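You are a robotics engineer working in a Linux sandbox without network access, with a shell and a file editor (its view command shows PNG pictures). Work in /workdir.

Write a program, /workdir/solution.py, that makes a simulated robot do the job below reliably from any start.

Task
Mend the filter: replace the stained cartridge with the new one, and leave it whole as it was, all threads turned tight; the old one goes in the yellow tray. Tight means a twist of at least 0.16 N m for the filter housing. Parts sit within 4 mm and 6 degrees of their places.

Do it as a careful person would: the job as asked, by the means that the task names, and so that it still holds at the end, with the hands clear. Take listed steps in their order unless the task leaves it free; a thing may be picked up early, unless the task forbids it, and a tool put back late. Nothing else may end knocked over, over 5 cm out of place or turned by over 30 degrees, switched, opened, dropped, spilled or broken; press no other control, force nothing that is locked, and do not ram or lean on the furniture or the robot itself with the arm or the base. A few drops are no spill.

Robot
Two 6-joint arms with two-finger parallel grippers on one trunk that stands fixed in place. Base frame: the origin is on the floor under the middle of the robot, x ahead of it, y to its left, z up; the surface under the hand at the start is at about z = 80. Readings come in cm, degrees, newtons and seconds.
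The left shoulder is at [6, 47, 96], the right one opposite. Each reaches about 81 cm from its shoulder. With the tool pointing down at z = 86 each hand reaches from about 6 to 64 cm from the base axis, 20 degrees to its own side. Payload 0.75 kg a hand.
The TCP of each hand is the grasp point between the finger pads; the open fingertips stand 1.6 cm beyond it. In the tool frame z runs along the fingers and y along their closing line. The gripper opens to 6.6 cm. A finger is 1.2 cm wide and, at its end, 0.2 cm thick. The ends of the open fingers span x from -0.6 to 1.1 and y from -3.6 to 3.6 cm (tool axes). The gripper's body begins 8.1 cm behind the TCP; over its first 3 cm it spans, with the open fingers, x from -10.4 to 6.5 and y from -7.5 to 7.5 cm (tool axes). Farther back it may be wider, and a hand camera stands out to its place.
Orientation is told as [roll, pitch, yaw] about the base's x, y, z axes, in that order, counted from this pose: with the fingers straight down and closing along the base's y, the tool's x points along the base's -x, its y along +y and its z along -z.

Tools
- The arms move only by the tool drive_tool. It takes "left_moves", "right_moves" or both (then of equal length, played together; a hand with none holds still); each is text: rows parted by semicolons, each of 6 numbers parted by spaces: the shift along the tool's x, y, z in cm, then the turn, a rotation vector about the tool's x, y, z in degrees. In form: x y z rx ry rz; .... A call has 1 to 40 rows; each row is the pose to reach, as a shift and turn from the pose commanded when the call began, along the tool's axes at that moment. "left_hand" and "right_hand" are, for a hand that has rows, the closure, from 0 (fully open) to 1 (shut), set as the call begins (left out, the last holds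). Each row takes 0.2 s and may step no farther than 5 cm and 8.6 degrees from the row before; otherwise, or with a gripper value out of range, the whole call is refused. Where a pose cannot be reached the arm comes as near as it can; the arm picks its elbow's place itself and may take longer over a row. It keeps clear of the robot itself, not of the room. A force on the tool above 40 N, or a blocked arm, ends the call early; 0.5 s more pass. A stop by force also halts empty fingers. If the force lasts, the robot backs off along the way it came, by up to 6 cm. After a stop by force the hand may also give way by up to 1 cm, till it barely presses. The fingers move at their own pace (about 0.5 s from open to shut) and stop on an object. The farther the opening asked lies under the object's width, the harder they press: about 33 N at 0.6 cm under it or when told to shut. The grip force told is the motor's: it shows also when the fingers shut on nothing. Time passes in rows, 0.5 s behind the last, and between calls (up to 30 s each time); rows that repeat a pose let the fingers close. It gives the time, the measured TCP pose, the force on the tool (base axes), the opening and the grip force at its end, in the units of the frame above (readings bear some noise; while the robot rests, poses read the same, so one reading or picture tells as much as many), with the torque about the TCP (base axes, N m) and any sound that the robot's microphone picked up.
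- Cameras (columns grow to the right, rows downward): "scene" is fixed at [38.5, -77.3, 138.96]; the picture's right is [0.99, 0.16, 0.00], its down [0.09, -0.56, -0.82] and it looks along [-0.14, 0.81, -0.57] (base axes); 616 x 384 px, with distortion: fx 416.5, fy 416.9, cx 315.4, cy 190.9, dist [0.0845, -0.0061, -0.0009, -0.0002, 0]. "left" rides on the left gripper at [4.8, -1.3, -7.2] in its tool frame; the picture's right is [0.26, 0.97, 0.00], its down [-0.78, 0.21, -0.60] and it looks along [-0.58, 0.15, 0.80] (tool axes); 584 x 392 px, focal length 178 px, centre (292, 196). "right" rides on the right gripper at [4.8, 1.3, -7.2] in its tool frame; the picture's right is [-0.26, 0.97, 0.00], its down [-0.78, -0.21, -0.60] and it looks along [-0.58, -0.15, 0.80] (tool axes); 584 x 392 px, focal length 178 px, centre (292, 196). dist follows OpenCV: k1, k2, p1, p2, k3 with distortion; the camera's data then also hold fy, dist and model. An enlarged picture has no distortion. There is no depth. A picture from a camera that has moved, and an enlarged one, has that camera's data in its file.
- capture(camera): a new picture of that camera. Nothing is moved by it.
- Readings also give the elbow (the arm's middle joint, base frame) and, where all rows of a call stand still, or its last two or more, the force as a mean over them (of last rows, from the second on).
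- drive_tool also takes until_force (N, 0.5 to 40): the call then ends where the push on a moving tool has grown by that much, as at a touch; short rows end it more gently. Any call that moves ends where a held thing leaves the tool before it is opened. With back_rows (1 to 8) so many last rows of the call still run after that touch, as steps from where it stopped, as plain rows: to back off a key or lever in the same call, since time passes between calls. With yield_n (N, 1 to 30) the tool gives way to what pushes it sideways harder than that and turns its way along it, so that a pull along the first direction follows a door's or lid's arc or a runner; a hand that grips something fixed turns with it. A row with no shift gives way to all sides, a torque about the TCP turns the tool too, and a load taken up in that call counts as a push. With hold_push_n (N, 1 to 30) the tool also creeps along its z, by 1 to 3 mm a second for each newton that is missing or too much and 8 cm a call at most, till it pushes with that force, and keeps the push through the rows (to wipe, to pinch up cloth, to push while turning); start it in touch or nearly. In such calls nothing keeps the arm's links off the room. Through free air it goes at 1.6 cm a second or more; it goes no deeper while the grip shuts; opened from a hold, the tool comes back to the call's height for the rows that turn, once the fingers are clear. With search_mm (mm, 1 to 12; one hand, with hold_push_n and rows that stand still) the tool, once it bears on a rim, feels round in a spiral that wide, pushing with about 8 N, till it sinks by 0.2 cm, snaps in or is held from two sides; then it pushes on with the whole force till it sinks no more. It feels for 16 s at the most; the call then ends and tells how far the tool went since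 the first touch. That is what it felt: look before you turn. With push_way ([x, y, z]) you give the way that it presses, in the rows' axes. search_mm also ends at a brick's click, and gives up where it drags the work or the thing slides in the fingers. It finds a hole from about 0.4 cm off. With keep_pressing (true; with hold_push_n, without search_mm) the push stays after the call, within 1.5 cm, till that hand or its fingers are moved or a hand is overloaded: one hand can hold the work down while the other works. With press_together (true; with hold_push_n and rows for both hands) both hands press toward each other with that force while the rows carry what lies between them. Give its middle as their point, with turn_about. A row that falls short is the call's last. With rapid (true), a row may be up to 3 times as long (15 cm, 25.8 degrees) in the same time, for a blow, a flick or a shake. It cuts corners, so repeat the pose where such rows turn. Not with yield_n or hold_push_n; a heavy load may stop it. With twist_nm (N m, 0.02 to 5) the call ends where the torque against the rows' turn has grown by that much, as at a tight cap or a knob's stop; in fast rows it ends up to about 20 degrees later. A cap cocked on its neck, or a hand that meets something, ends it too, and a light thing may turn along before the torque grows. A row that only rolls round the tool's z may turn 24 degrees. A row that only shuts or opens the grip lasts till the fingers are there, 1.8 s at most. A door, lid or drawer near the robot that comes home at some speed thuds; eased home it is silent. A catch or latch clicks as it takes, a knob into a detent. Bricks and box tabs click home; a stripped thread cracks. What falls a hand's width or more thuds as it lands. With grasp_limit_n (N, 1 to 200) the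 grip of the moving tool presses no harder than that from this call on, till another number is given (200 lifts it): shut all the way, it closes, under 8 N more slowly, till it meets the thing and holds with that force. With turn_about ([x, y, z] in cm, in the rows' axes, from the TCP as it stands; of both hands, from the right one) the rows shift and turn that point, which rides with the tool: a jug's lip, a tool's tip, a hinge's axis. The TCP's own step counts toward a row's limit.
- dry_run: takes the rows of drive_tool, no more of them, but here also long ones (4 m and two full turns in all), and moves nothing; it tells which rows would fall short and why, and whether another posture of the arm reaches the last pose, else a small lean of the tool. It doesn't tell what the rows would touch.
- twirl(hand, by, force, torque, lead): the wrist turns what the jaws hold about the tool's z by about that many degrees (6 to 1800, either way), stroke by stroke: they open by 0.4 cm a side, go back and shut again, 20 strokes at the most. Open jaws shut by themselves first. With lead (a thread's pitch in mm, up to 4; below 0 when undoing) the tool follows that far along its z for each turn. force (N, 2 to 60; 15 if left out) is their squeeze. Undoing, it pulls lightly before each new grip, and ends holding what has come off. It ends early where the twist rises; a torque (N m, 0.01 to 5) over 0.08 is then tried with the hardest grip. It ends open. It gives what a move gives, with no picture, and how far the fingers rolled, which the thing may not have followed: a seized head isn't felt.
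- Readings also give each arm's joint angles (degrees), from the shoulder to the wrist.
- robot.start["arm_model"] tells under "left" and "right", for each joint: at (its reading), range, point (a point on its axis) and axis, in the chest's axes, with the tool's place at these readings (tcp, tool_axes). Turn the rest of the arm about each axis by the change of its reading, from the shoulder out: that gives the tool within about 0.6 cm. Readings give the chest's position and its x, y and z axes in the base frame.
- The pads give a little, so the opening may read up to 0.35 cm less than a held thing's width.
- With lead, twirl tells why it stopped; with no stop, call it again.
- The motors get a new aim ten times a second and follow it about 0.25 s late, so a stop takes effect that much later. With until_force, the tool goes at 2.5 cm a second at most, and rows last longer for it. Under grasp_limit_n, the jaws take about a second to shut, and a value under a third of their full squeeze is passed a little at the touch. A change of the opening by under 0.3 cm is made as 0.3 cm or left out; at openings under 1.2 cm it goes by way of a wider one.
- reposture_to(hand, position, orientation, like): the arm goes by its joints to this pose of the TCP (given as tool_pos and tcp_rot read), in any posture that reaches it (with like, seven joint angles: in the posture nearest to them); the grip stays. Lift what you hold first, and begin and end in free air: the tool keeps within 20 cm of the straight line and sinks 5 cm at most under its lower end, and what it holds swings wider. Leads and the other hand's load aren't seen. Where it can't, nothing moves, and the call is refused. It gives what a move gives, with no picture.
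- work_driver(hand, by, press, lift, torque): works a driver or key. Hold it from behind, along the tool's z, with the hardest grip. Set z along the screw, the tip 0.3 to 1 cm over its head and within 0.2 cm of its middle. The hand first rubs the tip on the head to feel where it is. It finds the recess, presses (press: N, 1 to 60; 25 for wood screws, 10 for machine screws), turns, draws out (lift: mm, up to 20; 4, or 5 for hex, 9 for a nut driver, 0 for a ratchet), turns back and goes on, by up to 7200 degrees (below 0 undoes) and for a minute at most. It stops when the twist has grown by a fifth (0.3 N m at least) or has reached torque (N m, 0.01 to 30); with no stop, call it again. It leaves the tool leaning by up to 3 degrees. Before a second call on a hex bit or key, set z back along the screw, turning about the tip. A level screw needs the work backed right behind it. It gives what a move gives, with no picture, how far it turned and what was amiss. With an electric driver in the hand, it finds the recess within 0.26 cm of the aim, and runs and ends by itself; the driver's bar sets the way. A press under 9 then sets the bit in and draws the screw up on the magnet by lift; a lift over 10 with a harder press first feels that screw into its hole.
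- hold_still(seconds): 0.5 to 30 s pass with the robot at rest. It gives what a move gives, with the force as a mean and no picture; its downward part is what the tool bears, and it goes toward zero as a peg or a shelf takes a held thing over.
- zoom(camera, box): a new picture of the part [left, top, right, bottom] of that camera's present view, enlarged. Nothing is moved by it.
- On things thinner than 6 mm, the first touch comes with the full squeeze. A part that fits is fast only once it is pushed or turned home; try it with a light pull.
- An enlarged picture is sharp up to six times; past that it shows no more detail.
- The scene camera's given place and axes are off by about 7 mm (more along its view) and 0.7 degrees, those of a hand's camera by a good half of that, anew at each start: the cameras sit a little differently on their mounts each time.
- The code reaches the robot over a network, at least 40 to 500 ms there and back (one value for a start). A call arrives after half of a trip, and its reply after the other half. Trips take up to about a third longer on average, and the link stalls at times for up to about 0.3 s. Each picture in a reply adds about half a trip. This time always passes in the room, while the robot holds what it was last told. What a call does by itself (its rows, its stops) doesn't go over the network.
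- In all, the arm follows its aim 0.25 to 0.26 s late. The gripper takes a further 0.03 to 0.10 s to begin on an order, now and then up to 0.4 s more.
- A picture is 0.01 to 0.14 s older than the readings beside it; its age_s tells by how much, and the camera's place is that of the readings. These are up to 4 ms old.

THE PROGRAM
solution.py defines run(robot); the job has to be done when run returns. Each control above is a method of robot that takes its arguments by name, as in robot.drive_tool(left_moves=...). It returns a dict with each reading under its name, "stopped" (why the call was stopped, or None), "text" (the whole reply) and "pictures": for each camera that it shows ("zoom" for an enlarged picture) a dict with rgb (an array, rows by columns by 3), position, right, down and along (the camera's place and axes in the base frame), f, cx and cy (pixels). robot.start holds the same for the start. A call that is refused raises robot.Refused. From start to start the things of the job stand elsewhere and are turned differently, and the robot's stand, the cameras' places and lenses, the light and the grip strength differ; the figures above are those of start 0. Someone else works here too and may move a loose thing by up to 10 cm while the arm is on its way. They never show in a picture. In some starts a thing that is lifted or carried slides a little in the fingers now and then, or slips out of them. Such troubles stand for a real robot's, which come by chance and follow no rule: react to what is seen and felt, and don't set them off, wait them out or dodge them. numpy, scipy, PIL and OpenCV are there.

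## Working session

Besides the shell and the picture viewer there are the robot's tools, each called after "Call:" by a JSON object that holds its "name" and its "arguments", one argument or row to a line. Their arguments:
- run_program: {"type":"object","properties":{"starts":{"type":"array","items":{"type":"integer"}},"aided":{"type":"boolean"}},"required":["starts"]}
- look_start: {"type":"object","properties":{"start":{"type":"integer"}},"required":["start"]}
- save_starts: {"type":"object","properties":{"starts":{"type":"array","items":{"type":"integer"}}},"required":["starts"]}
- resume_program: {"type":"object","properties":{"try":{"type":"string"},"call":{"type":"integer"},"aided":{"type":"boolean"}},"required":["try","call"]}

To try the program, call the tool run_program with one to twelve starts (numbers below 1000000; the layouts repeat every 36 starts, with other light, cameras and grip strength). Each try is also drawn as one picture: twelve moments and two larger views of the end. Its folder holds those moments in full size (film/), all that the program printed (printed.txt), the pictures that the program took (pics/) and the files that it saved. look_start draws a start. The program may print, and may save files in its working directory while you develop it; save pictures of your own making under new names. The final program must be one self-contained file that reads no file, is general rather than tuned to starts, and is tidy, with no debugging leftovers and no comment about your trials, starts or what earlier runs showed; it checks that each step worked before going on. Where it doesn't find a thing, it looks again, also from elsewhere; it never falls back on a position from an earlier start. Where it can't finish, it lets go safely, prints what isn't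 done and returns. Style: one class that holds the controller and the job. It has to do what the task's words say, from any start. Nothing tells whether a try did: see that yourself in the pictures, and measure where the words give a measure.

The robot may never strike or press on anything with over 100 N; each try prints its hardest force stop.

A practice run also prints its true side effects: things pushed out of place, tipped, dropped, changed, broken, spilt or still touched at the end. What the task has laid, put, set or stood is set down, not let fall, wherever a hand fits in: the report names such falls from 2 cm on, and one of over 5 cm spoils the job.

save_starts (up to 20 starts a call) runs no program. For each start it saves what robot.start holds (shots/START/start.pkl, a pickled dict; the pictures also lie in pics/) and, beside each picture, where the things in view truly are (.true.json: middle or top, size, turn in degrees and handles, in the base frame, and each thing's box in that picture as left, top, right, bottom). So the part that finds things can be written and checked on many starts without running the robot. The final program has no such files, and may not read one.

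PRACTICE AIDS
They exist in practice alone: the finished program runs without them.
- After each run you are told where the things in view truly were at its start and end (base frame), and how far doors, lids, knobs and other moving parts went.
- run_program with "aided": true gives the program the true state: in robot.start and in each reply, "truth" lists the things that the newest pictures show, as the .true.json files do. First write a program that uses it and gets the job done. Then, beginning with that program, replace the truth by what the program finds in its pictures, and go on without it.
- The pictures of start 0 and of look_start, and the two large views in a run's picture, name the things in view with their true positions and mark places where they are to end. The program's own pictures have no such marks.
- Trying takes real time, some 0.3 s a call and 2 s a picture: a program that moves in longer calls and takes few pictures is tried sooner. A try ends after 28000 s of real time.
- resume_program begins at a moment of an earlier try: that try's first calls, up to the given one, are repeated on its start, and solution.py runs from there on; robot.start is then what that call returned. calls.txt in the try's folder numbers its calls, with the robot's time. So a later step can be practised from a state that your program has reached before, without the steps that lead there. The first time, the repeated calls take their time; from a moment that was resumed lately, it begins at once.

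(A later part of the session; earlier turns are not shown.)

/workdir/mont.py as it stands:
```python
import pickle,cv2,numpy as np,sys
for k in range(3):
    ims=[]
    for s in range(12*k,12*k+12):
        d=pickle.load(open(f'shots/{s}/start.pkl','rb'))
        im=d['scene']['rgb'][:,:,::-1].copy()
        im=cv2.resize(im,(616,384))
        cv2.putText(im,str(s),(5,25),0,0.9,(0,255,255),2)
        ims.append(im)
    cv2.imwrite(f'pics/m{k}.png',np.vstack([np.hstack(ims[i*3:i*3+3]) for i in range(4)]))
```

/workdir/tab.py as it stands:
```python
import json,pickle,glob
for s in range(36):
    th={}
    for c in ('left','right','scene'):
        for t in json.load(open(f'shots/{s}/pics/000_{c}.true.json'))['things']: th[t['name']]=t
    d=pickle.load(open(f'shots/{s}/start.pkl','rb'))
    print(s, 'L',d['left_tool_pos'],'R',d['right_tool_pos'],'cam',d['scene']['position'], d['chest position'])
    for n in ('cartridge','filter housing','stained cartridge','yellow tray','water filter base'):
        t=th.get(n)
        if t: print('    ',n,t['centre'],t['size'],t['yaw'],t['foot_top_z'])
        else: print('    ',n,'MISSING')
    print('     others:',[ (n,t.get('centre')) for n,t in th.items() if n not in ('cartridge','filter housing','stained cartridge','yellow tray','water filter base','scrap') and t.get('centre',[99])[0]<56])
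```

```bash
cd /workdir; sed -i "s/d\['scene'\]/d['pictures']['scene']/" tab.py mont.py; python3 tab.py | cut -c1-260; python3 mont.py
```

```text
0 L [27.59, 8.8, 104.96] R [34.97, -22.89, 105.06] cam [ 38.5  -77.3  138.96] [0.0, 0.01, 96.0]
     cartridge [39.6, 14.4, 84.6] [4.4, 4.4, 9.2] 41.0 [80.0, 89.2]
     filter housing [41.5, -5.0, 90.0] [6.2, 6.0, 14.0] -90.0 [83.0, 97.0]
     stained cartridge [41.5, -5.0, 88.8] [4.4, 4.4, 9.2] -90.0 [84.2, 93.4]
     yellow tray [40.0, -27.5, 81.1] [13.5, 11.0, 2.2] -88.0 [80.0, 82.2]
     water filter base [41.5, -8.8, 87.0] [18.7, 10.4, 14.1] -90.0 [80.0, 94.1]
     others: [('small rice bowl', [48.2, 34.0, 82.8]), ('striped tea towel', [41.1, -54.7, 80.1])]
1 L [27.67, 8.47, 105.02] R [40.64, -30.46, 107.64] cam [  9.02 -29.37 174.92] [0.0, 0.0, 96.0]
     cartridge [34.3, 11.6, 84.6] [4.4, 4.4, 9.2] -59.0 [80.0, 89.2]
     filter housing [36.5, -5.0, 90.0] [6.2, 6.0, 14.0] -90.0 [83.0, 97.0]
     stained cartridge [36.5, -5.0, 88.8] [4.4, 4.4, 9.2] -90.0 [84.2, 93.4]
     yellow tray [35.0, -27.5, 81.1] [13.5, 11.0, 2.2] -88.0 [80.0, 82.2]
     water filter base [36.5, -8.8, 87.0] [18.7, 10.4, 14.1] -90.0 [80.0, 94.1]
     others: [('mug', [54.0, -36.0, 84.7]), ('dial', [55.0, 4.0, 84.8]), ('ginger root', [53.5, 12.0, 81.1]), ('kitchen timer', [55.0, 4.0, 81.7]), ('small rice bowl', [43.2, 34.0, 82.8]), ('small sauce bowl', [54.5, -7.0, 82.5]), ('striped tea towel', [36.1, 
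2 L [40.76, 34.86, 105.12] R [27.99, -7.09, 104.99] cam [  0.29  -0.4  176.41] [-0.01, 0.0, 96.01]
     cartridge [33.5, 29.4, 84.6] [4.4, 4.4, 9.2] -17.0 [80.0, 89.2]
     filter housing [36.5, 10.0, 90.0] [6.2, 6.0, 14.0] -90.0 [83.0, 97.0]
     stained cartridge [36.5, 10.0, 88.8] [4.4, 4.4, 9.2] -90.0 [84.2, 93.4]
     yellow tray [35.0, -12.5, 81.1] [13.5, 11.0, 2.2] -88.0 [80.0, 82.2]
     water filter base [36.5, 6.2, 87.0] [18.7, 10.4, 14.1] -90.0 [80.0, 94.1]
     others: [('small rice bowl', [43.2, 49.0, 82.8]), ('ginger root', [53.5, 27.0, 81.1]), ('dial', [55.0, 19.0, 84.8]), ('kitchen timer', [55.0, 19.0, 81.7]), ('mug', [54.0, -21.0, 84.7]), ('small sauce bowl', [54.5, 8.0, 82.5])]
3 L [37.36, 30.88, 110.79] R [27.98, -7.02, 104.93] cam [ 40.39 -18.21 174.09] [0.01, 0.01, 96.0]
     cartridge [38.3, 29.8, 84.6] [4.4, 4.4, 9.2] -128.0 [80.0, 89.2]
     filter housing [36.5, 10.0, 90.0] [6.2, 6.0, 14.0] -90.0 [83.0, 97.0]
     stained cartridge [36.5, 10.0, 88.8] [4.4, 4.4, 9.2] -90.0 [84.2, 93.4]
     yellow tray [35.0, -12.5, 81.1] [13.5, 11.0, 2.2] -88.0 [80.0, 82.2]
     water filter base [36.5, 6.2, 87.0] [18.7, 10.4, 14.1] -90.0 [80.0, 94.1]
     others: [('dial', [55.0, 19.0, 84.8]), ('small rice bowl', [43.2, 49.0, 82.8]), ('ginger root', [53.5, 27.0, 81.1]), ('kitchen timer', [55.0, 19.0, 81.7]), ('mug', [54.0, -21.0, 84.7]), ('small sauce bowl', [54.5, 8.0, 82.5])]
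4 L [27.78, 8.3, 108.14] R [27.97, -21.76, 113.96] cam [ 67.89 -31.82 162.11] [-0.01, 0.01, 95.99]
     cartridge [41.1, 7.5, 84.6] [4.4, 4.4, 9.2] -52.0 [80.0, 89.2]
     filter housing [36.5, -5.0, 90.0] [6.2, 6.0, 14.0] -90.0 [83.0, 97.0]
     stained cartridge [36.5, -5.0, 88.8] [4.4, 4.4, 9.2] -90.0 [84.2, 93.4]
     yellow tray [35.0, -27.5, 81.1] [13.5, 11.0, 2.2] -88.0 [80.0, 82.2]
     water filter base [36.5, -8.8, 87.0] [18.7, 10.4, 14.1] -90.0 [80.0, 94.1]
     others: [('dial', [55.0, 4.0, 84.8]), ('ginger root', [53.5, 12.0, 81.1]), ('kitchen timer', [55.0, 4.0, 81.7]), ('small rice bowl', [43.2, 34.0, 82.8]), ('small sauce bowl', [54.5, -7.0, 82.5]), ('mug', [54.0, -36.0, 84.7])]
5 L [33.64, 11.1, 104.96] R [27.23, -9.7, 110.06] cam [ 57.82 -49.27 156.41] [0.01, 0.0, 96.0]
     cartridge [32.4, 20.0, 84.6] [4.4, 4.4, 9.2] 124.0 [80.0, 89.2]
     filter housing [36.5, 0.0, 90.0] [6.2, 6.0, 14.0] -90.0 [83.0, 97.0]
     stained cartridge [36.5, 0.0, 88.8] [4.4, 4.4, 9.2] -90.0 [84.2, 93.4]
     yellow tray [35.0, -22.5, 81.1] [13.5, 11.0, 2.2] -88.0 [80.0, 82.2]
     water filter base [36.5, -3.8, 87.0] [18.7, 10.4, 14.1] -90.0 [80.0, 94.1]
     others: [('dial', [55.0, 9.0, 84.8]), ('kitchen timer', [55.0, 9.0, 81.7]), ('ginger root', [53.5, 17.0, 81.1]), ('small sauce bowl', [54.5, -2.0, 82.5]), ('small rice bowl', [43.2, 39.0, 82.8]), ('mug', [54.0, -31.0, 84.7])]
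6 L [27.53, 8.86, 104.96] R [30.81, -17.43, 108.29] cam [ -0.98 -14.63 173.73] [0.0, 0.0, 95.99]
     cartridge [34.6, 16.0, 84.6] [4.4, 4.4, 9.2] -60.0 [80.0, 89.2]
     filter housing [36.5, 0.0, 90.0] [6.2, 6.0, 14.0] -90.0 [83.0, 97.0]
     stained cartridge [36.5, 0.0, 88.8] [4.4, 4.4, 9.2] -90.0 [84.2, 93.4]
     yellow tray [35.0, -22.5, 81.1] [13.5, 11.0, 2.2] -88.0 [80.0, 82.2]
     water filter base [36.5, -3.8, 87.0] [18.7, 10.4, 14.1] -90.0 [80.0, 94.1]
     others: [('dial', [55.0, 9.0, 84.8]), ('kitchen timer', [55.0, 9.0, 81.7]), ('mug', [54.0, -31.0, 84.7]), ('ginger root', [53.5, 17.0, 81.1]), ('small sauce bowl', [54.5, -2.0, 82.5]), ('small rice bowl', [43.2, 39.0, 82.8])]
7 L [32.28, 14.66, 105.0] R [30.94, -17.07, 105.04] cam [ 43.21 -27.04 173.78] [0.01, 0.01, 96.0]
     cartridge [41.1, 20.2, 84.6] [4.4, 4.4, 9.2] 24.0 [80.0, 89.2]
     filter housing [36.5, 0.0, 90.0] [6.2, 6.0, 14.0] -90.0 [83.0, 97.0]
     stained cartridge [36.5, 0.0, 88.8] [4.4, 4.4, 9.2] -90.0 [84.2, 93.4]
     yellow tray [35.0, -22.5, 81.1] [13.5, 11.0, 2.2] -88.0 [80.0, 82.2]
     water filter base [36.5, -3.8, 87.0] [18.7, 10.4, 14.1] -90.0 [80.0, 94.1]
     others: [('dial', [55.0, 9.0, 84.8]), ('ginger root', [53.5, 17.0, 81.1]), ('kitchen timer', [55.0, 9.0, 81.7]), ('mug', [54.0, -31.0, 84.7]), ('small rice bowl', [43.2, 39.0, 82.8]), ('small sauce bowl', [54.5, -2.0, 82.5])]
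8 L [32.33, 14.43, 105.06] R [27.31, -9.35, 110.69] cam [ 77.34 -32.3  152.25] [0.0, 0.01, 96.0]
     cartridge [37.0, 15.5, 84.6] [4.4, 4.4, 9.2] 83.0 [80.0, 89.2]
     filter housing [41.5, 5.0, 90.0] [6.2, 6.0, 14.0] -90.0 [83.0, 97.0]
     stained cartridge [41.5, 5.0, 88.8] [4.4, 4.4, 9.2] -90.0 [84.2, 93.4]
     yellow tray [40.0, -17.5, 81.1] [13.5, 11.0, 2.2] -88.0 [80.0, 82.2]
     water filter base [41.5, 1.2, 87.0] [18.7, 10.4, 14.1] -90.0 [80.0, 94.1]
     others: [('small rice bowl', [48.2, 44.0, 82.8])]
9 L [35.11, 22.86, 107.88] R [28.0, -7.15, 108.11] cam [ 20.56 -26.19 206.62] [0.01, 0.0, 96.0]
     cartridge [48.9, 21.2, 84.6] [4.4, 4.4, 9.2] -113.0 [80.0, 89.2]
     filter housing [46.5, 10.0, 90.0] [6.2, 6.0, 14.0] -90.0 [83.0, 97.0]
     stained cartridge [46.5, 10.0, 88.8] [4.4, 4.4, 9.2] -90.0 [84.2, 93.4]
     yellow tray [45.0, -12.5, 81.1] [13.5, 11.0, 2.2] -88.0 [80.0, 82.2]
     water filter base [46.5, 6.2, 87.0] [18.7, 10.4, 14.1] -90.0 [80.0, 94.1]
     others: [('small rice bowl', [53.2, 49.0, 82.8])]
10 L [27.69, 8.57, 108.3] R [34.96, -22.96, 108.03] cam [ 64.28 -46.01 163.49] [0.0, -0.01, 95.99]
     cartridge [48.5, 11.3, 84.6] [4.4, 4.4, 9.2] 83.0 [80.0, 89.2]
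     filter housing [46.5, -5.0, 90.0] [6.2, 6.0, 14.0] -90.0 [83.0, 97.0]
     stained cartridge [46.5, -5.0, 88.8] [4.4, 4.4, 9.2] -90.0 [84.2, 93.4]
     yellow tray [45.0, -27.5, 81.1] [13.5, 11.0, 2.2] -88.0 [80.0, 82.2]
     water filter base [46.5, -8.8, 87.0] [18.7, 10.4, 14.1] -90.0 [80.0, 94.1]
     others: [('striped tea towel', [46.1, -54.7, 80.1]), ('small rice bowl', [53.2, 34.0, 82.8])]
11 L [28.09, 6.72, 107.62] R [30.73, -17.62, 109.62] cam [ 55.97 -66.55 144.71] [-0.01, 0.02, 96.01]
     cartridge [43.6, 9.5, 84.6] [4.4, 4.4, 9.2] 94.0 [80.0, 89.2]
     filter housing [36.5, -5.0, 90.0] [6.2, 6.0, 14.0] -90.0 [83.0, 97.0]
     stained cartridge [36.5, -5.0, 88.8] [4.4, 4.4, 9.2] -90.0 [84.2, 93.4]
     yellow tray [35.0, -27.5, 81.1] [13.5, 11.0, 2.2] -88.0 [80.0, 82.2]
     water filter base [36.5, -8.8, 87.0] [18.7, 10.4, 14.1] -90.0 [80.0, 94.1]
     others: [('dial', [55.0, 4.0, 84.8]), ('kitchen timer', [55.0, 4.0, 81.7]), ('ginger root', [53.5, 12.0, 81.1]), ('small sauce bowl', [54.5, -7.0, 82.5]), ('mug', [54.0, -36.0, 84.7]), ('small rice bowl', [43.2, 34.0, 82.8])]
12 L [32.71, 26.15, 112.32] R [28.61, -3.08, 104.89] cam [ 76.95 -82.59 154.73] [0.01, 0.01, 95.99]
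     cartridge [44.1, 27.5, 84.6] [4.4, 4.4, 9.2] -12.0 [80.0, 89.2]
     filter housing [41.5, 10.0, 90.0] [6.2, 6.0, 14.0] -90.0 [83.0, 97.0]
     stained cartridge [41.5, 10.0, 88.8] [4.4, 4.4, 9.2] -90.0 [84.2, 93.4]
     yellow tray [40.0, -12.5, 81.1] [13.5, 11.0, 2.2] -88.0 [80.0, 82.2]
     water filter base [41.5, 6.2, 87.0] [18.7, 10.4, 14.1] -90.0 [80.0, 94.1]
     others: [('small rice bowl', [48.2, 49.0, 82.8])]
13 L [28.52, 4.92, 104.9] R [34.33, -23.85, 105.12] cam [ 18.94 -45.45 209.18] [0.0, 0.02, 95.99]
     cartridge [36.9, 15.3, 84.6] [4.4, 4.4, 9.2] -19.0 [80.0, 89.2]
     filter housing [41.5, -5.0, 90.0] [6.2, 6.0, 14.0] -90.0 [83.0, 97.0]
     stained cartridge [41.5, -5.0, 88.8] [4.4, 4.4, 9.2] -90.0 [84.2, 93.4]
     yellow tray [40.0, -27.5, 81.1] [13.5, 11.0, 2.2] -88.0 [80.0, 82.2]
     water filter base [41.5, -8.8, 87.0] [18.7, 10.4, 14.1] -90.0 [80.0, 94.1]
     others: [('striped tea towel', [41.1, -54.7, 80.1]), ('small rice bowl', [48.2, 34.0, 82.8])]
14 L [36.18, 67.12, 103.99] R [30.36, -18.1, 108.59] cam [ 38.83 -55.7  168.41] [0.01, 0.01, 96.01]
     cartridge [47.1, 10.0, 84.6] [4.4, 4.4, 9.2] -87.0 [80.0, 89.2]
     filter housing [41.5, -5.0, 90.0] [6.2, 6.0, 14.0] -90.0 [83.0, 97.0]
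     stained cartridge [41.5, -5.0, 88.8] [4.4, 4.4, 9.2] -90.0 [84.2, 93.4]
     yellow tray [40.0, -27.5, 81.1] [13.5, 11.0, 2.2] -88.0 [80.0, 82.2]
     water filter base [41.5, -8.8, 87.0] [18.7, 10.4, 14.1] -90.0 [80.0, 94.1]
     others: [('small rice bowl', [48.2, 34.0, 82.8])]
15 L [31.99, 15.12, 105.07] R [31.46, -16.06, 109.39] cam [  5.82  -4.24 175.55] [-0.0, 0.0, 95.99]
     cartridge [35.7, 13.9, 84.6] [4.4, 4.4, 9.2] -46.0 [80.0, 89.2]
     filter housing [36.5, 0.0, 90.0] [6.2, 6.0, 14.0] -90.0 [83.0, 97.0]
     stained cartridge [36.5, 0.0, 88.8] [4.4, 4.4, 9.2] -90.0 [84.2, 93.4]
     yellow tray [35.0, -22.5, 81.1] [13.5, 11.0, 2.2] -88.0 [80.0, 82.2]
     water filter base [36.5, -3.8, 87.0] [18.7, 10.4, 14.1] -90.0 [80.0, 94.1]
     others: [('dial', [55.0, 9.0, 84.8]), ('ginger root', [53.5, 17.0, 81.1]), ('kitchen timer', [55.0, 9.0, 81.7]), ('small rice bowl', [43.2, 39.0, 82.8]), ('small sauce bowl', [54.5, -2.0, 82.5]), ('mug', [54.0, -31.0, 84.7])]
16 L [28.02, 7.22, 107.53] R [30.08, -18.68, 111.38] cam [ 36.68 -72.03 149.92] [-0.01, 0.02, 96.0]
     cartridge [39.5, 8.8, 84.6] [4.4, 4.4, 9.2] -116.0 [80.0, 89.2]
     filter housing [46.5, -5.0, 90.0] [6.2, 6.0, 14.0] -90.0 [83.0, 97.0]
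     stained cartridge [46.5, -5.0, 88.8] [4.4, 4.4, 9.2] -90.0 [84.2, 93.4]
     yellow tray [45.0, -27.5, 81.1] [13.5, 11.0, 2.2] -88.0 [80.0, 82.2]
     water filter base [46.5, -8.8, 87.0] [18.7, 10.4, 14.1] -90.0 [80.0, 94.1]
     others: [('small rice bowl', [53.2, 34.0, 82.8])]
17 L [27.72, 8.44, 104.98] R [34.1, -24.24, 107.5] cam [ 24.62 -47.06 205.63] [-0.01, 0.0, 96.02]
     cartridge [43.9, 8.5, 84.6] [4.4, 4.4, 9.2] 154.0 [80.0, 89.2]
     filter housing [36.5, -5.0, 90.0] [6.2, 6.0, 14.0] -90.0 [83.0, 97.0]
     stained cartridge [36.5, -5.0, 88.8] [4.4, 4.4, 9.2] -90.0 [84.2, 93.4]
     yellow tray [35.0, -27.5, 81.1] [13.5, 11.0, 2.2] -88.0 [80.0, 82.2]
     water filter base [36.5, -8.8, 87.0] [18.7, 10.4, 14.1] -90.0 [80.0, 94.1]
     others: [('mug', [54.0, -36.0, 84.7]), ('dial', [55.0, 4.0, 84.8]), ('ginger root', [53.5, 12.0, 81.1]), ('kitchen timer', [55.0, 4.0, 81.7]), ('small sauce bowl', [54.5, -7.0, 82.5]), ('small rice bowl', [43.2, 34.0, 82.8]), ('striped tea towel', [36.1, 
18 L [28.89, 0.19, 104.84] R [35.71, -35.28, 107.68] cam [ -6.21 -14.44 172.45] [0.01, 0.01, 96.0]
     cartridge [32.5, -0.1, 84.6] [4.4, 4.4, 9.2] 98.0 [80.0, 89.2]
     filter housing [36.5, -10.0, 90.0] [6.2, 6.0, 14.0] -90.0 [83.0, 97.0]
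     stained cartridge [36.5, -10.0, 88.8] [4.4, 4.4, 9.2] -90.0 [84.2, 93.4]
     yellow tray [35.0, -32.5, 81.1] [13.5, 11.0, 2.2] -88.0 [80.0, 82.2]
     water filter base [36.5, -13.8, 87.0] [18.7, 10.4, 14.1] -90.0 [80.0, 94.1]
     others: [('mug', [54.0, -41.0, 84.7]), ('dial', [55.0, -1.0, 84.8]), ('kitchen timer', [55.0, -1.0, 81.7]), ('ginger root', [53.5, 7.0, 81.1]), ('small sauce bowl', [54.5, -12.0, 82.5]), ('striped tea towel', [36.1, -59.7, 80.1]), ('small rice bowl', [43.
19 L [33.53, 11.15, 104.95] R [31.99, -14.9, 105.05] cam [ 61.19 -64.33 137.04] [-0.01, -0.0, 96.0]
     cartridge [42.3, 11.8, 84.6] [4.4, 4.4, 9.2] -52.0 [80.0, 89.2]
     filter housing [36.5, 0.0, 90.0] [6.2, 6.0, 14.0] -90.0 [83.0, 97.0]
     stained cartridge [36.5, 0.0, 88.8] [4.4, 4.4, 9.2] -90.0 [84.2, 93.4]
     yellow tray [35.0, -22.5, 81.1] [13.5, 11.0, 2.2] -88.0 [80.0, 82.2]
     water filter base [36.5, -3.8, 87.0] [18.7, 10.4, 14.1] -90.0 [80.0, 94.1]
     others: [('dial', [55.0, 9.0, 84.8]), ('kitchen timer', [55.0, 9.0, 81.7]), ('ginger root', [53.5, 17.0, 81.1]), ('small sauce bowl', [54.5, -2.0, 82.5]), ('mug', [54.0, -31.0, 84.7]), ('small rice bowl', [43.2, 39.0, 82.8])]
20 L [35.96, 21.34, 105.03] R [27.84, -7.47, 107.77] cam [ 20.26 -17.93 176.58] [0.01, -0.0, 96.0]
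     cartridge [35.5, 17.6, 84.6] [4.4, 4.4, 9.2] 17.0 [80.0, 89.2]
     filter housing [41.5, 5.0, 90.0] [6.2, 6.0, 14.0] -90.0 [83.0, 97.0]
     stained cartridge [41.5, 5.0, 88.8] [4.4, 4.4, 9.2] -90.0 [84.2, 93.4]
     yellow tray [40.0, -17.5, 81.1] [13.5, 11.0, 2.2] -88.0 [80.0, 82.2]
     water filter base [41.5, 1.2, 87.0] [18.7, 10.4, 14.1] -90.0 [80.0, 94.1]
     others: [('small rice bowl', [48.2, 44.0, 82.8])]
21 L [30.68, 17.66, 107.7] R [27.49, -8.81, 104.97] cam [ 22.55 -15.54 174.16] [-0.01, 0.0, 96.01]
     cartridge [47.3, 16.6, 84.6] [4.4, 4.4, 9.2] 162.0 [80.0, 89.2]
     filter housing [41.5, 5.0, 90.0] [6.2, 6.0, 14.0] -90.0 [83.0, 97.0]
     stained cartridge [41.5, 5.0, 88.8] [4.4, 4.4, 9.2] -90.0 [84.2, 93.4]
     yellow tray [40.0, -17.5, 81.1] [13.5, 11.0, 2.2] -88.0 [80.0, 82.2]
     water filter base [41.5, 1.2, 87.0] [18.7, 10.4, 14.1] -90.0 [80.0, 94.1]
     others: [('small rice bowl', [48.2, 44.0, 82.8])]
22 L [27.55, 8.82, 109.87] R [28.94, -20.47, 112.84] cam [ 79.82 -37.25 150.94] [-0.01, 0.0, 95.99]
     cartridge [42.4, 10.9, 84.6] [4.4, 4.4, 9.2] 138.0 [80.0, 89.2]
     filter housing [36.5, -5.0, 90.0] [6.2, 6.0, 14.0] -90.0 [83.0, 97.0]
     stained cartridge [36.5, -5.0, 88.8] [4.4, 4.4, 9.2] -90.0 [84.2, 93.4]
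     yellow tray [35.0, -27.5, 81.1] [13.5, 11.0, 2.2] -88.0 [80.0, 82.2]
     water filter base [36.5, -8.8, 87.0] [18.7, 10.4, 14.1] -90.0 [80.0, 94.1]
     others: [('dial', [55.0, 4.0, 84.8]), ('ginger root', [53.5, 12.0, 81.1]), ('kitchen timer', [55.0, 4.0, 81.7]), ('small rice bowl', [43.2, 34.0, 82.8]), ('mug', [54.0, -36.0, 84.7]), ('small sauce bowl', [54.5, -7.0, 82.5])]
23 L [29.88, 19.07, 111.75] R [32.78, -13.01, 104.98] cam [ 56.23 -55.5  148.98] [0.01, 0.01, 96.0]
     cartridge [42.4, 30.3, 84.6] [4.4, 4.4, 9.2] -21.0 [80.0, 89.2]
     filter housing [41.5, 5.0, 90.0] [6.2, 6.0, 14.0] -90.0 [83.0, 97.0]
     stained cartridge [41.5, 5.0, 88.8] [4.4, 4.4, 9.2] -90.0 [84.2, 93.4]
     yellow tray [40.0, -17.5, 81.1] [13.5, 11.0, 2.2] -88.0 [80.0, 82.2]
     water filter base [41.5, 1.2, 87.0] [18.7, 10.4, 14.1] -90.0 [80.0, 94.1]
     others: [('striped tea towel', [41.1, -44.7, 80.1]), ('small rice bowl', [48.2, 44.0, 82.8])]
24 L [26.86, 23.15, 115.6] R [28.54, -3.81, 104.88] cam [ 83.01   1.14 159.66] [-0.0, -0.0, 95.99]
     cartridge [36.0, 31.4, 84.6] [4.4, 4.4, 9.2] 163.0 [80.0, 89.2]
     filter housing [41.5, 10.0, 90.0] [6.2, 6.0, 14.0] -90.0 [83.0, 97.0]
     stained cartridge [41.5, 10.0, 88.8] [4.4, 4.4, 9.2] -90.0 [84.2, 93.4]
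     yellow tray [40.0, -12.5, 81.1] [13.5, 11.0, 2.2] -88.0 [80.0, 82.2]
     water filter base [41.5, 6.2, 87.0] [18.7, 10.4, 14.1] -90.0 [80.0, 94.1]
     others: []
25 L [35.83, 67.62, 104.03] R [34.39, -23.78, 108.93] cam [  1.36  -0.51 194.86] [0.01, 0.01, 95.98]
     cartridge [40.0, 14.9, 84.6] [4.4, 4.4, 9.2] -70.0 [80.0, 89.2]
     filter housing [41.5, -5.0, 90.0] [6.2, 6.0, 14.0] -90.0 [83.0, 97.0]
     stained cartridge [41.5, -5.0, 88.8] [4.4, 4.4, 9.2] -90.0 [84.2, 93.4]
     yellow tray [40.0, -27.5, 81.1] [13.5, 11.0, 2.2] -88.0 [80.0, 82.2]
     water filter base [41.5, -8.8, 87.0] [18.7, 10.4, 14.1] -90.0 [80.0, 94.1]
     others: [('small rice bowl', [48.2, 34.0, 82.8]), ('striped tea towel', [41.1, -54.7, 80.1])]
26 L [35.67, 21.84, 105.08] R [27.5, -9.0, 107.32] cam [ 21.42 -19.69 175.25] [0.02, -0.01, 96.0]
     cartridge [41.9, 19.4, 84.6] [4.4, 4.4, 9.2] 147.0 [80.0, 89.2]
     filter housing [41.5, 5.0, 90.0] [6.2, 6.0, 14.0] -90.0 [83.0, 97.0]
     stained cartridge [41.5, 5.0, 88.8] [4.4, 4.4, 9.2] -90.0 [84.2, 93.4]
     yellow tray [40.0, -17.5, 81.1] [13.5, 11.0, 2.2] -88.0 [80.0, 82.2]
     water filter base [41.5, 1.2, 87.0] [18.7, 10.4, 14.1] -90.0 [80.0, 94.1]
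     others: [('small rice bowl', [48.2, 44.0, 82.8])]
27 L [36.12, 67.39, 108.13] R [30.51, -17.89, 110.47] cam [-31.57 -28.75 208.93] [0.01, 0.01, 96.01]
     cartridge [48.6, 12.0, 84.6] [4.4, 4.4, 9.2] -136.0 [80.0, 89.2]
     filter housing [41.5, -5.0, 90.0] [6.2, 6.0, 14.0] -90.0 [83.0, 97.0]
     stained cartridge [41.5, -5.0, 88.8] [4.4, 4.4, 9.2] -90.0 [84.2, 93.4]
     yellow tray [40.0, -27.5, 81.1] [13.5, 11.0, 2.2] -88.0 [80.0, 82.2]
     water filter base [41.5, -8.8, 87.0] [18.7, 10.4, 14.1] -90.0 [80.0, 94.1]
     others: [('small rice bowl', [48.2, 34.0, 82.8])]
28 L [33.09, 12.6, 104.98] R [32.66, -13.41, 105.06] cam [-16.41 -50.79 148.63] [-0.01, -0.01, 96.0]
     cartridge [34.6, 14.4, 84.6] [4.4, 4.4, 9.2] -164.0 [80.0, 89.2]
     filter housing [36.5, 0.0, 90.0] [6.2, 6.0, 14.0] -90.0 [83.0, 97.0]
     stained cartridge [36.5, 0.0, 88.8] [4.4, 4.4, 9.2] -90.0 [84.2, 93.4]
     yellow tray [35.0, -22.5, 81.1] [13.5, 11.0, 2.2] -88.0 [80.0, 82.2]
     water filter base [36.5, -3.8, 87.0] [18.7, 10.4, 14.1] -90.0 [80.0, 94.1]
     others: [('dial', [55.0, 9.0, 84.8]), ('ginger root', [53.5, 17.0, 81.1]), ('kitchen timer', [55.0, 9.0, 81.7]), ('small sauce bowl', [54.5, -2.0, 82.5]), ('mug', [54.0, -31.0, 84.7]), ('small rice bowl', [43.2, 39.0, 82.8])]
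29 L [28.62, 3.92, 104.9] R [35.35, -22.31, 105.09] cam [ -1.96 -13.62 174.68] [0.01, 0.01, 96.01]
     cartridge [35.1, 12.6, 84.6] [4.4, 4.4, 9.2] -163.0 [80.0, 89.2]
     filter housing [36.5, -5.0, 90.0] [6.2, 6.0, 14.0] -90.0 [83.0, 97.0]
     stained cartridge [36.5, -5.0, 88.8] [4.4, 4.4, 9.2] -90.0 [84.2, 93.4]
     yellow tray [35.0, -27.5, 81.1] [13.5, 11.0, 2.2] -88.0 [80.0, 82.2]
     water filter base [36.5, -8.8, 87.0] [18.7, 10.4, 14.1] -90.0 [80.0, 94.1]
     others: [('mug', [54.0, -36.0, 84.7]), ('dial', [55.0, 4.0, 84.8]), ('small sauce bowl', [54.5, -7.0, 82.5]), ('kitchen timer', [55.0, 4.0, 81.7]), ('ginger root', [53.5, 12.0, 81.1]), ('small rice bowl', [43.2, 34.0, 82.8])]
30 L [30.73, 17.75, 109.1] R [27.54, -8.83, 109.84] cam [ 27.96 -15.33 175.61] [0.0, -0.0, 95.98]
     cartridge [44.1, 25.7, 84.6] [4.4, 4.4, 9.2] -103.0 [80.0, 89.2]
     filter housing [46.5, 10.0, 90.0] [6.2, 6.0, 14.0] -90.0 [83.0, 97.0]
     stained cartridge [46.5, 10.0, 88.8] [4.4, 4.4, 9.2] -90.0 [84.2, 93.4]
     yellow tray [45.0, -12.5, 81.1] [13.5, 11.0, 2.2] -88.0 [80.0, 82.2]
     water filter base [46.5, 6.2, 87.0] [18.7, 10.4, 14.1] -90.0 [80.0, 94.1]
     others: []
31 L [27.6, 8.8, 104.96] R [32.71, -13.37, 105.03] cam [  3.85  -7.34 176.26] [-0.02, 0.0, 96.0]
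     cartridge [33.0, 15.6, 84.6] [4.4, 4.4, 9.2] -20.0 [80.0, 89.2]
     filter housing [36.5, 0.0, 90.0] [6.2, 6.0, 14.0] -90.0 [83.0, 97.0]
     stained cartridge [36.5, 0.0, 88.8] [4.4, 4.4, 9.2] -90.0 [84.2, 93.4]
     yellow tray [35.0, -22.5, 81.1] [13.5, 11.0, 2.2] -88.0 [80.0, 82.2]
     water filter base [36.5, -3.8, 87.0] [18.7, 10.4, 14.1] -90.0 [80.0, 94.1]
     others: [('small sauce bowl', [54.5, -2.0, 82.5]), ('dial', [55.0, 9.0, 84.8]), ('mug', [54.0, -31.0, 84.7]), ('kitchen timer', [55.0, 9.0, 81.7]), ('ginger root', [53.5, 17.0, 81.1]), ('small rice bowl', [43.2, 39.0, 82.8])]
32 L [30.73, 17.6, 107.81] R [27.62, -8.41, 104.97] cam [ 74.1  -41.26 150.04] [0.01, 0.0, 96.0]
     cartridge [52.4, 22.8, 84.6] [4.4, 4.4, 9.2] 169.0 [80.0, 89.2]
     filter housing [46.5, 10.0, 90.0] [6.2, 6.0, 14.0] -90.0 [83.0, 97.0]
     stained cartridge [46.5, 10.0, 88.8] [4.4, 4.4, 9.2] -90.0 [84.2, 93.4]
     yellow tray [45.0, -12.5, 81.1] [13.5, 11.0, 2.2] -88.0 [80.0, 82.2]
     water filter base [46.5, 6.2, 87.0] [18.7, 10.4, 14.1] -90.0 [80.0, 94.1]
     others: [('striped tea towel', [46.1, -39.7, 80.1])]
33 L [32.61, 13.83, 104.99] R [33.38, -11.46, 105.04] cam [ -9.77 -15.66 205.65] [0.01, -0.01, 96.0]
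     cartridge [37.9, 17.5, 84.6] [4.4, 4.4, 9.2] 60.0 [80.0, 89.2]
     filter housing [36.5, 5.0, 90.0] [6.2, 6.0, 14.0] -90.0 [83.0, 97.0]
     stained cartridge [36.5, 5.0, 88.8] [4.4, 4.4, 9.2] -90.0 [84.2, 93.4]
     yellow tray [35.0, -17.5, 81.1] [13.5, 11.0, 2.2] -88.0 [80.0, 82.2]
     water filter base [36.5, 1.2, 87.0] [18.7, 10.4, 14.1] -90.0 [80.0, 94.1]
     others: [('dial', [55.0, 14.0, 84.8]), ('kitchen timer', [55.0, 14.0, 81.7]), ('ginger root', [53.5, 22.0, 81.1]), ('mug', [54.0, -26.0, 84.7]), ('small sauce bowl', [54.5, 3.0, 82.5]), ('small rice bowl', [43.2, 44.0, 82.8])]
34 L [27.84, 8.0, 108.24] R [32.8, -13.06, 105.01] cam [ -1.35  -2.73 174.63] [0.0, 0.01, 95.99]
     cartridge [34.0, 16.9, 84.6] [4.4, 4.4, 9.2] -82.0 [80.0, 89.2]
     filter housing [36.5, 0.0, 90.0] [6.2, 6.0, 14.0] -90.0 [83.0, 97.0]
     stained cartridge [36.5, 0.0, 88.8] [4.4, 4.4, 9.2] -90.0 [84.2, 93.4]
     yellow tray [35.0, -22.5, 81.1] [13.5, 11.0, 2.2] -88.0 [80.0, 82.2]
     water filter base [36.5, -3.8, 87.0] [18.7, 10.4, 14.1] -90.0 [80.0, 94.1]
     others: [('small sauce bowl', [54.5, -2.0, 82.5]), ('mug', [54.0, -31.0, 84.7]), ('dial', [55.0, 9.0, 84.8]), ('kitchen timer', [55.0, 9.0, 81.7]), ('ginger root', [53.5, 17.0, 81.1]), ('small rice bowl', [43.2, 39.0, 82.8])]
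35 L [36.36, 20.6, 105.04] R [28.2, -5.84, 104.93] cam [ 29.52 -88.91 169.54] [-0.02, -0.02, 96.0]
     cartridge [38.8, 26.9, 84.6] [4.4, 4.4, 9.2] -110.0 [80.0, 89.2]
     filter housing [36.5, 5.0, 90.0] [6.2, 6.0, 14.0] -90.0 [83.0, 97.0]
     stained cartridge [36.5, 5.0, 88.8] [4.4, 4.4, 9.2] -90.0 [84.2, 93.4]
     yellow tray [35.0, -17.5, 81.1] [13.5, 11.0, 2.2] -88.0 [80.0, 82.2]
     water filter base [36.5, 1.2, 87.0] [18.7, 10.4, 14.1] -90.0 [80.0, 94.1]
     others: [('dial', [55.0, 14.0, 84.8]), ('ginger root', [53.5, 22.0, 81.1]), ('kitchen timer', [55.0, 14.0, 81.7]), ('small rice bowl', [43.2, 44.0, 82.8]), ('small sauce bowl', [54.5, 3.0, 82.5]), ('mug', [54.0, -26.0, 84.7])]
```

View /workdir/pics/m0.png

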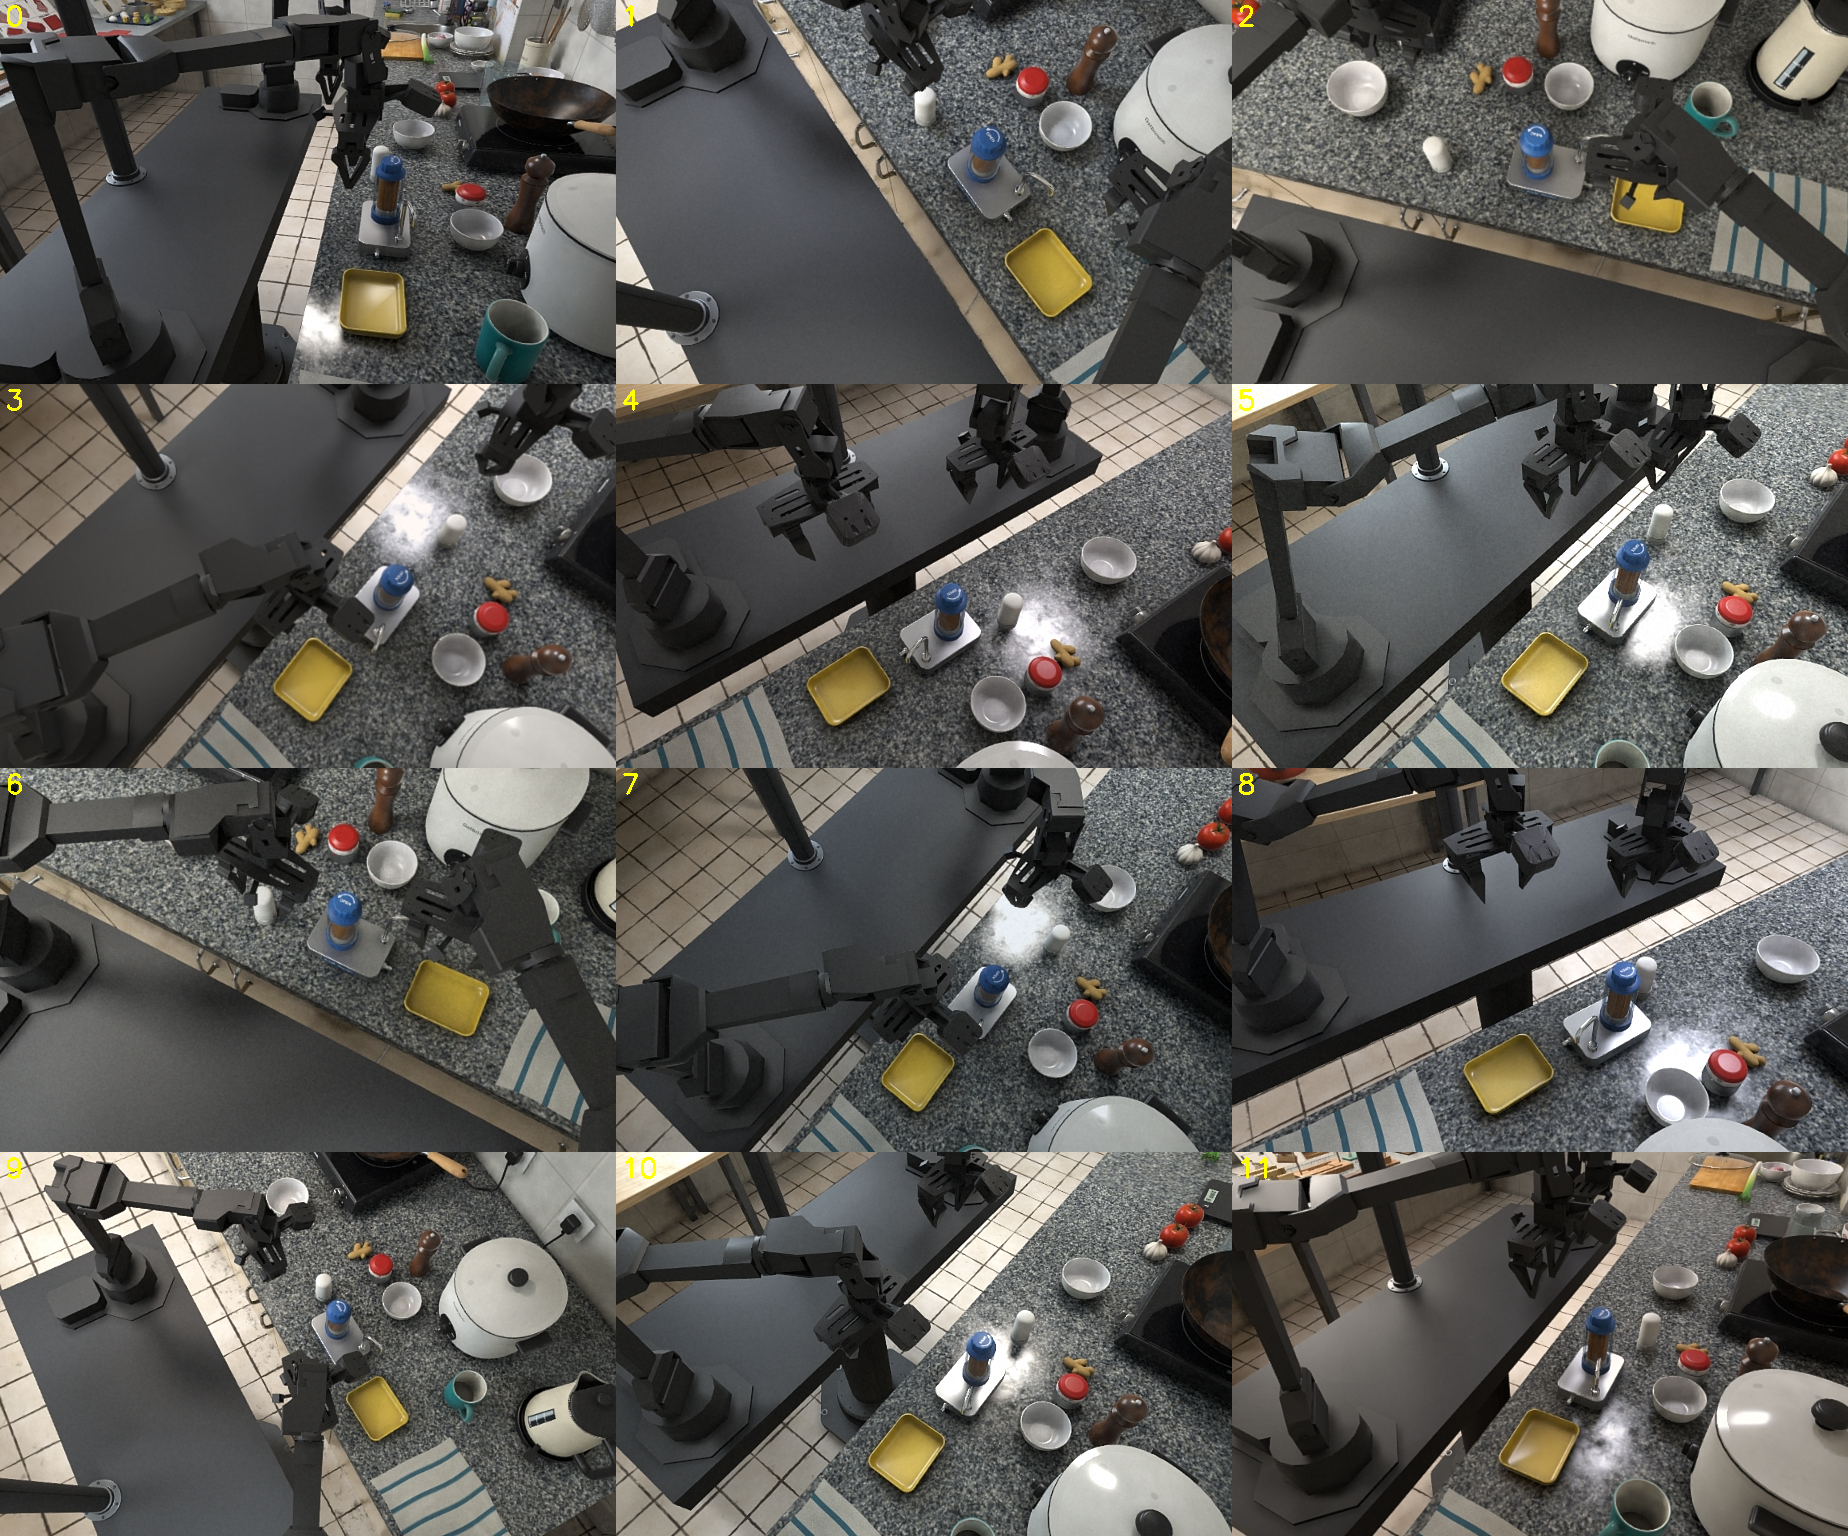

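```bash
cd /workdir; cat > solution.py <<'E'
import numpy as np, cv2
def run(robot):
    th={t['name']:t for t in robot.start['truth']} if isinstance(robot.start['truth'],list) else None
    print(type(robot.start['truth']))
    print(str(robot.start['truth'])[:1500])
    p=robot.start['pictures']['scene']
    def proj(P):
        d=np.array(P)-p['position']; z=d@p['along']
        return p['cx']+p['f']*(d@p['right'])/z, p['cy']+p['f']*(d@p['down'])/z, z
    for n,hw in (('filter housing',13),('cartridge',7),('water filter base',9)):
        c=th[n]['centre']
        u,v,z=proj(c); r=hw*p['f']/z
        o=robot.zoom(camera='scene',box=[int(u-r),int(v-r),int(u+r),int(v+r)])
        q=o['pictures']['zoom']
        print({a:(b if a!='rgb' else b.shape) for a,b in q.items()}, o['text'])
E
```

```text
(no output)
```

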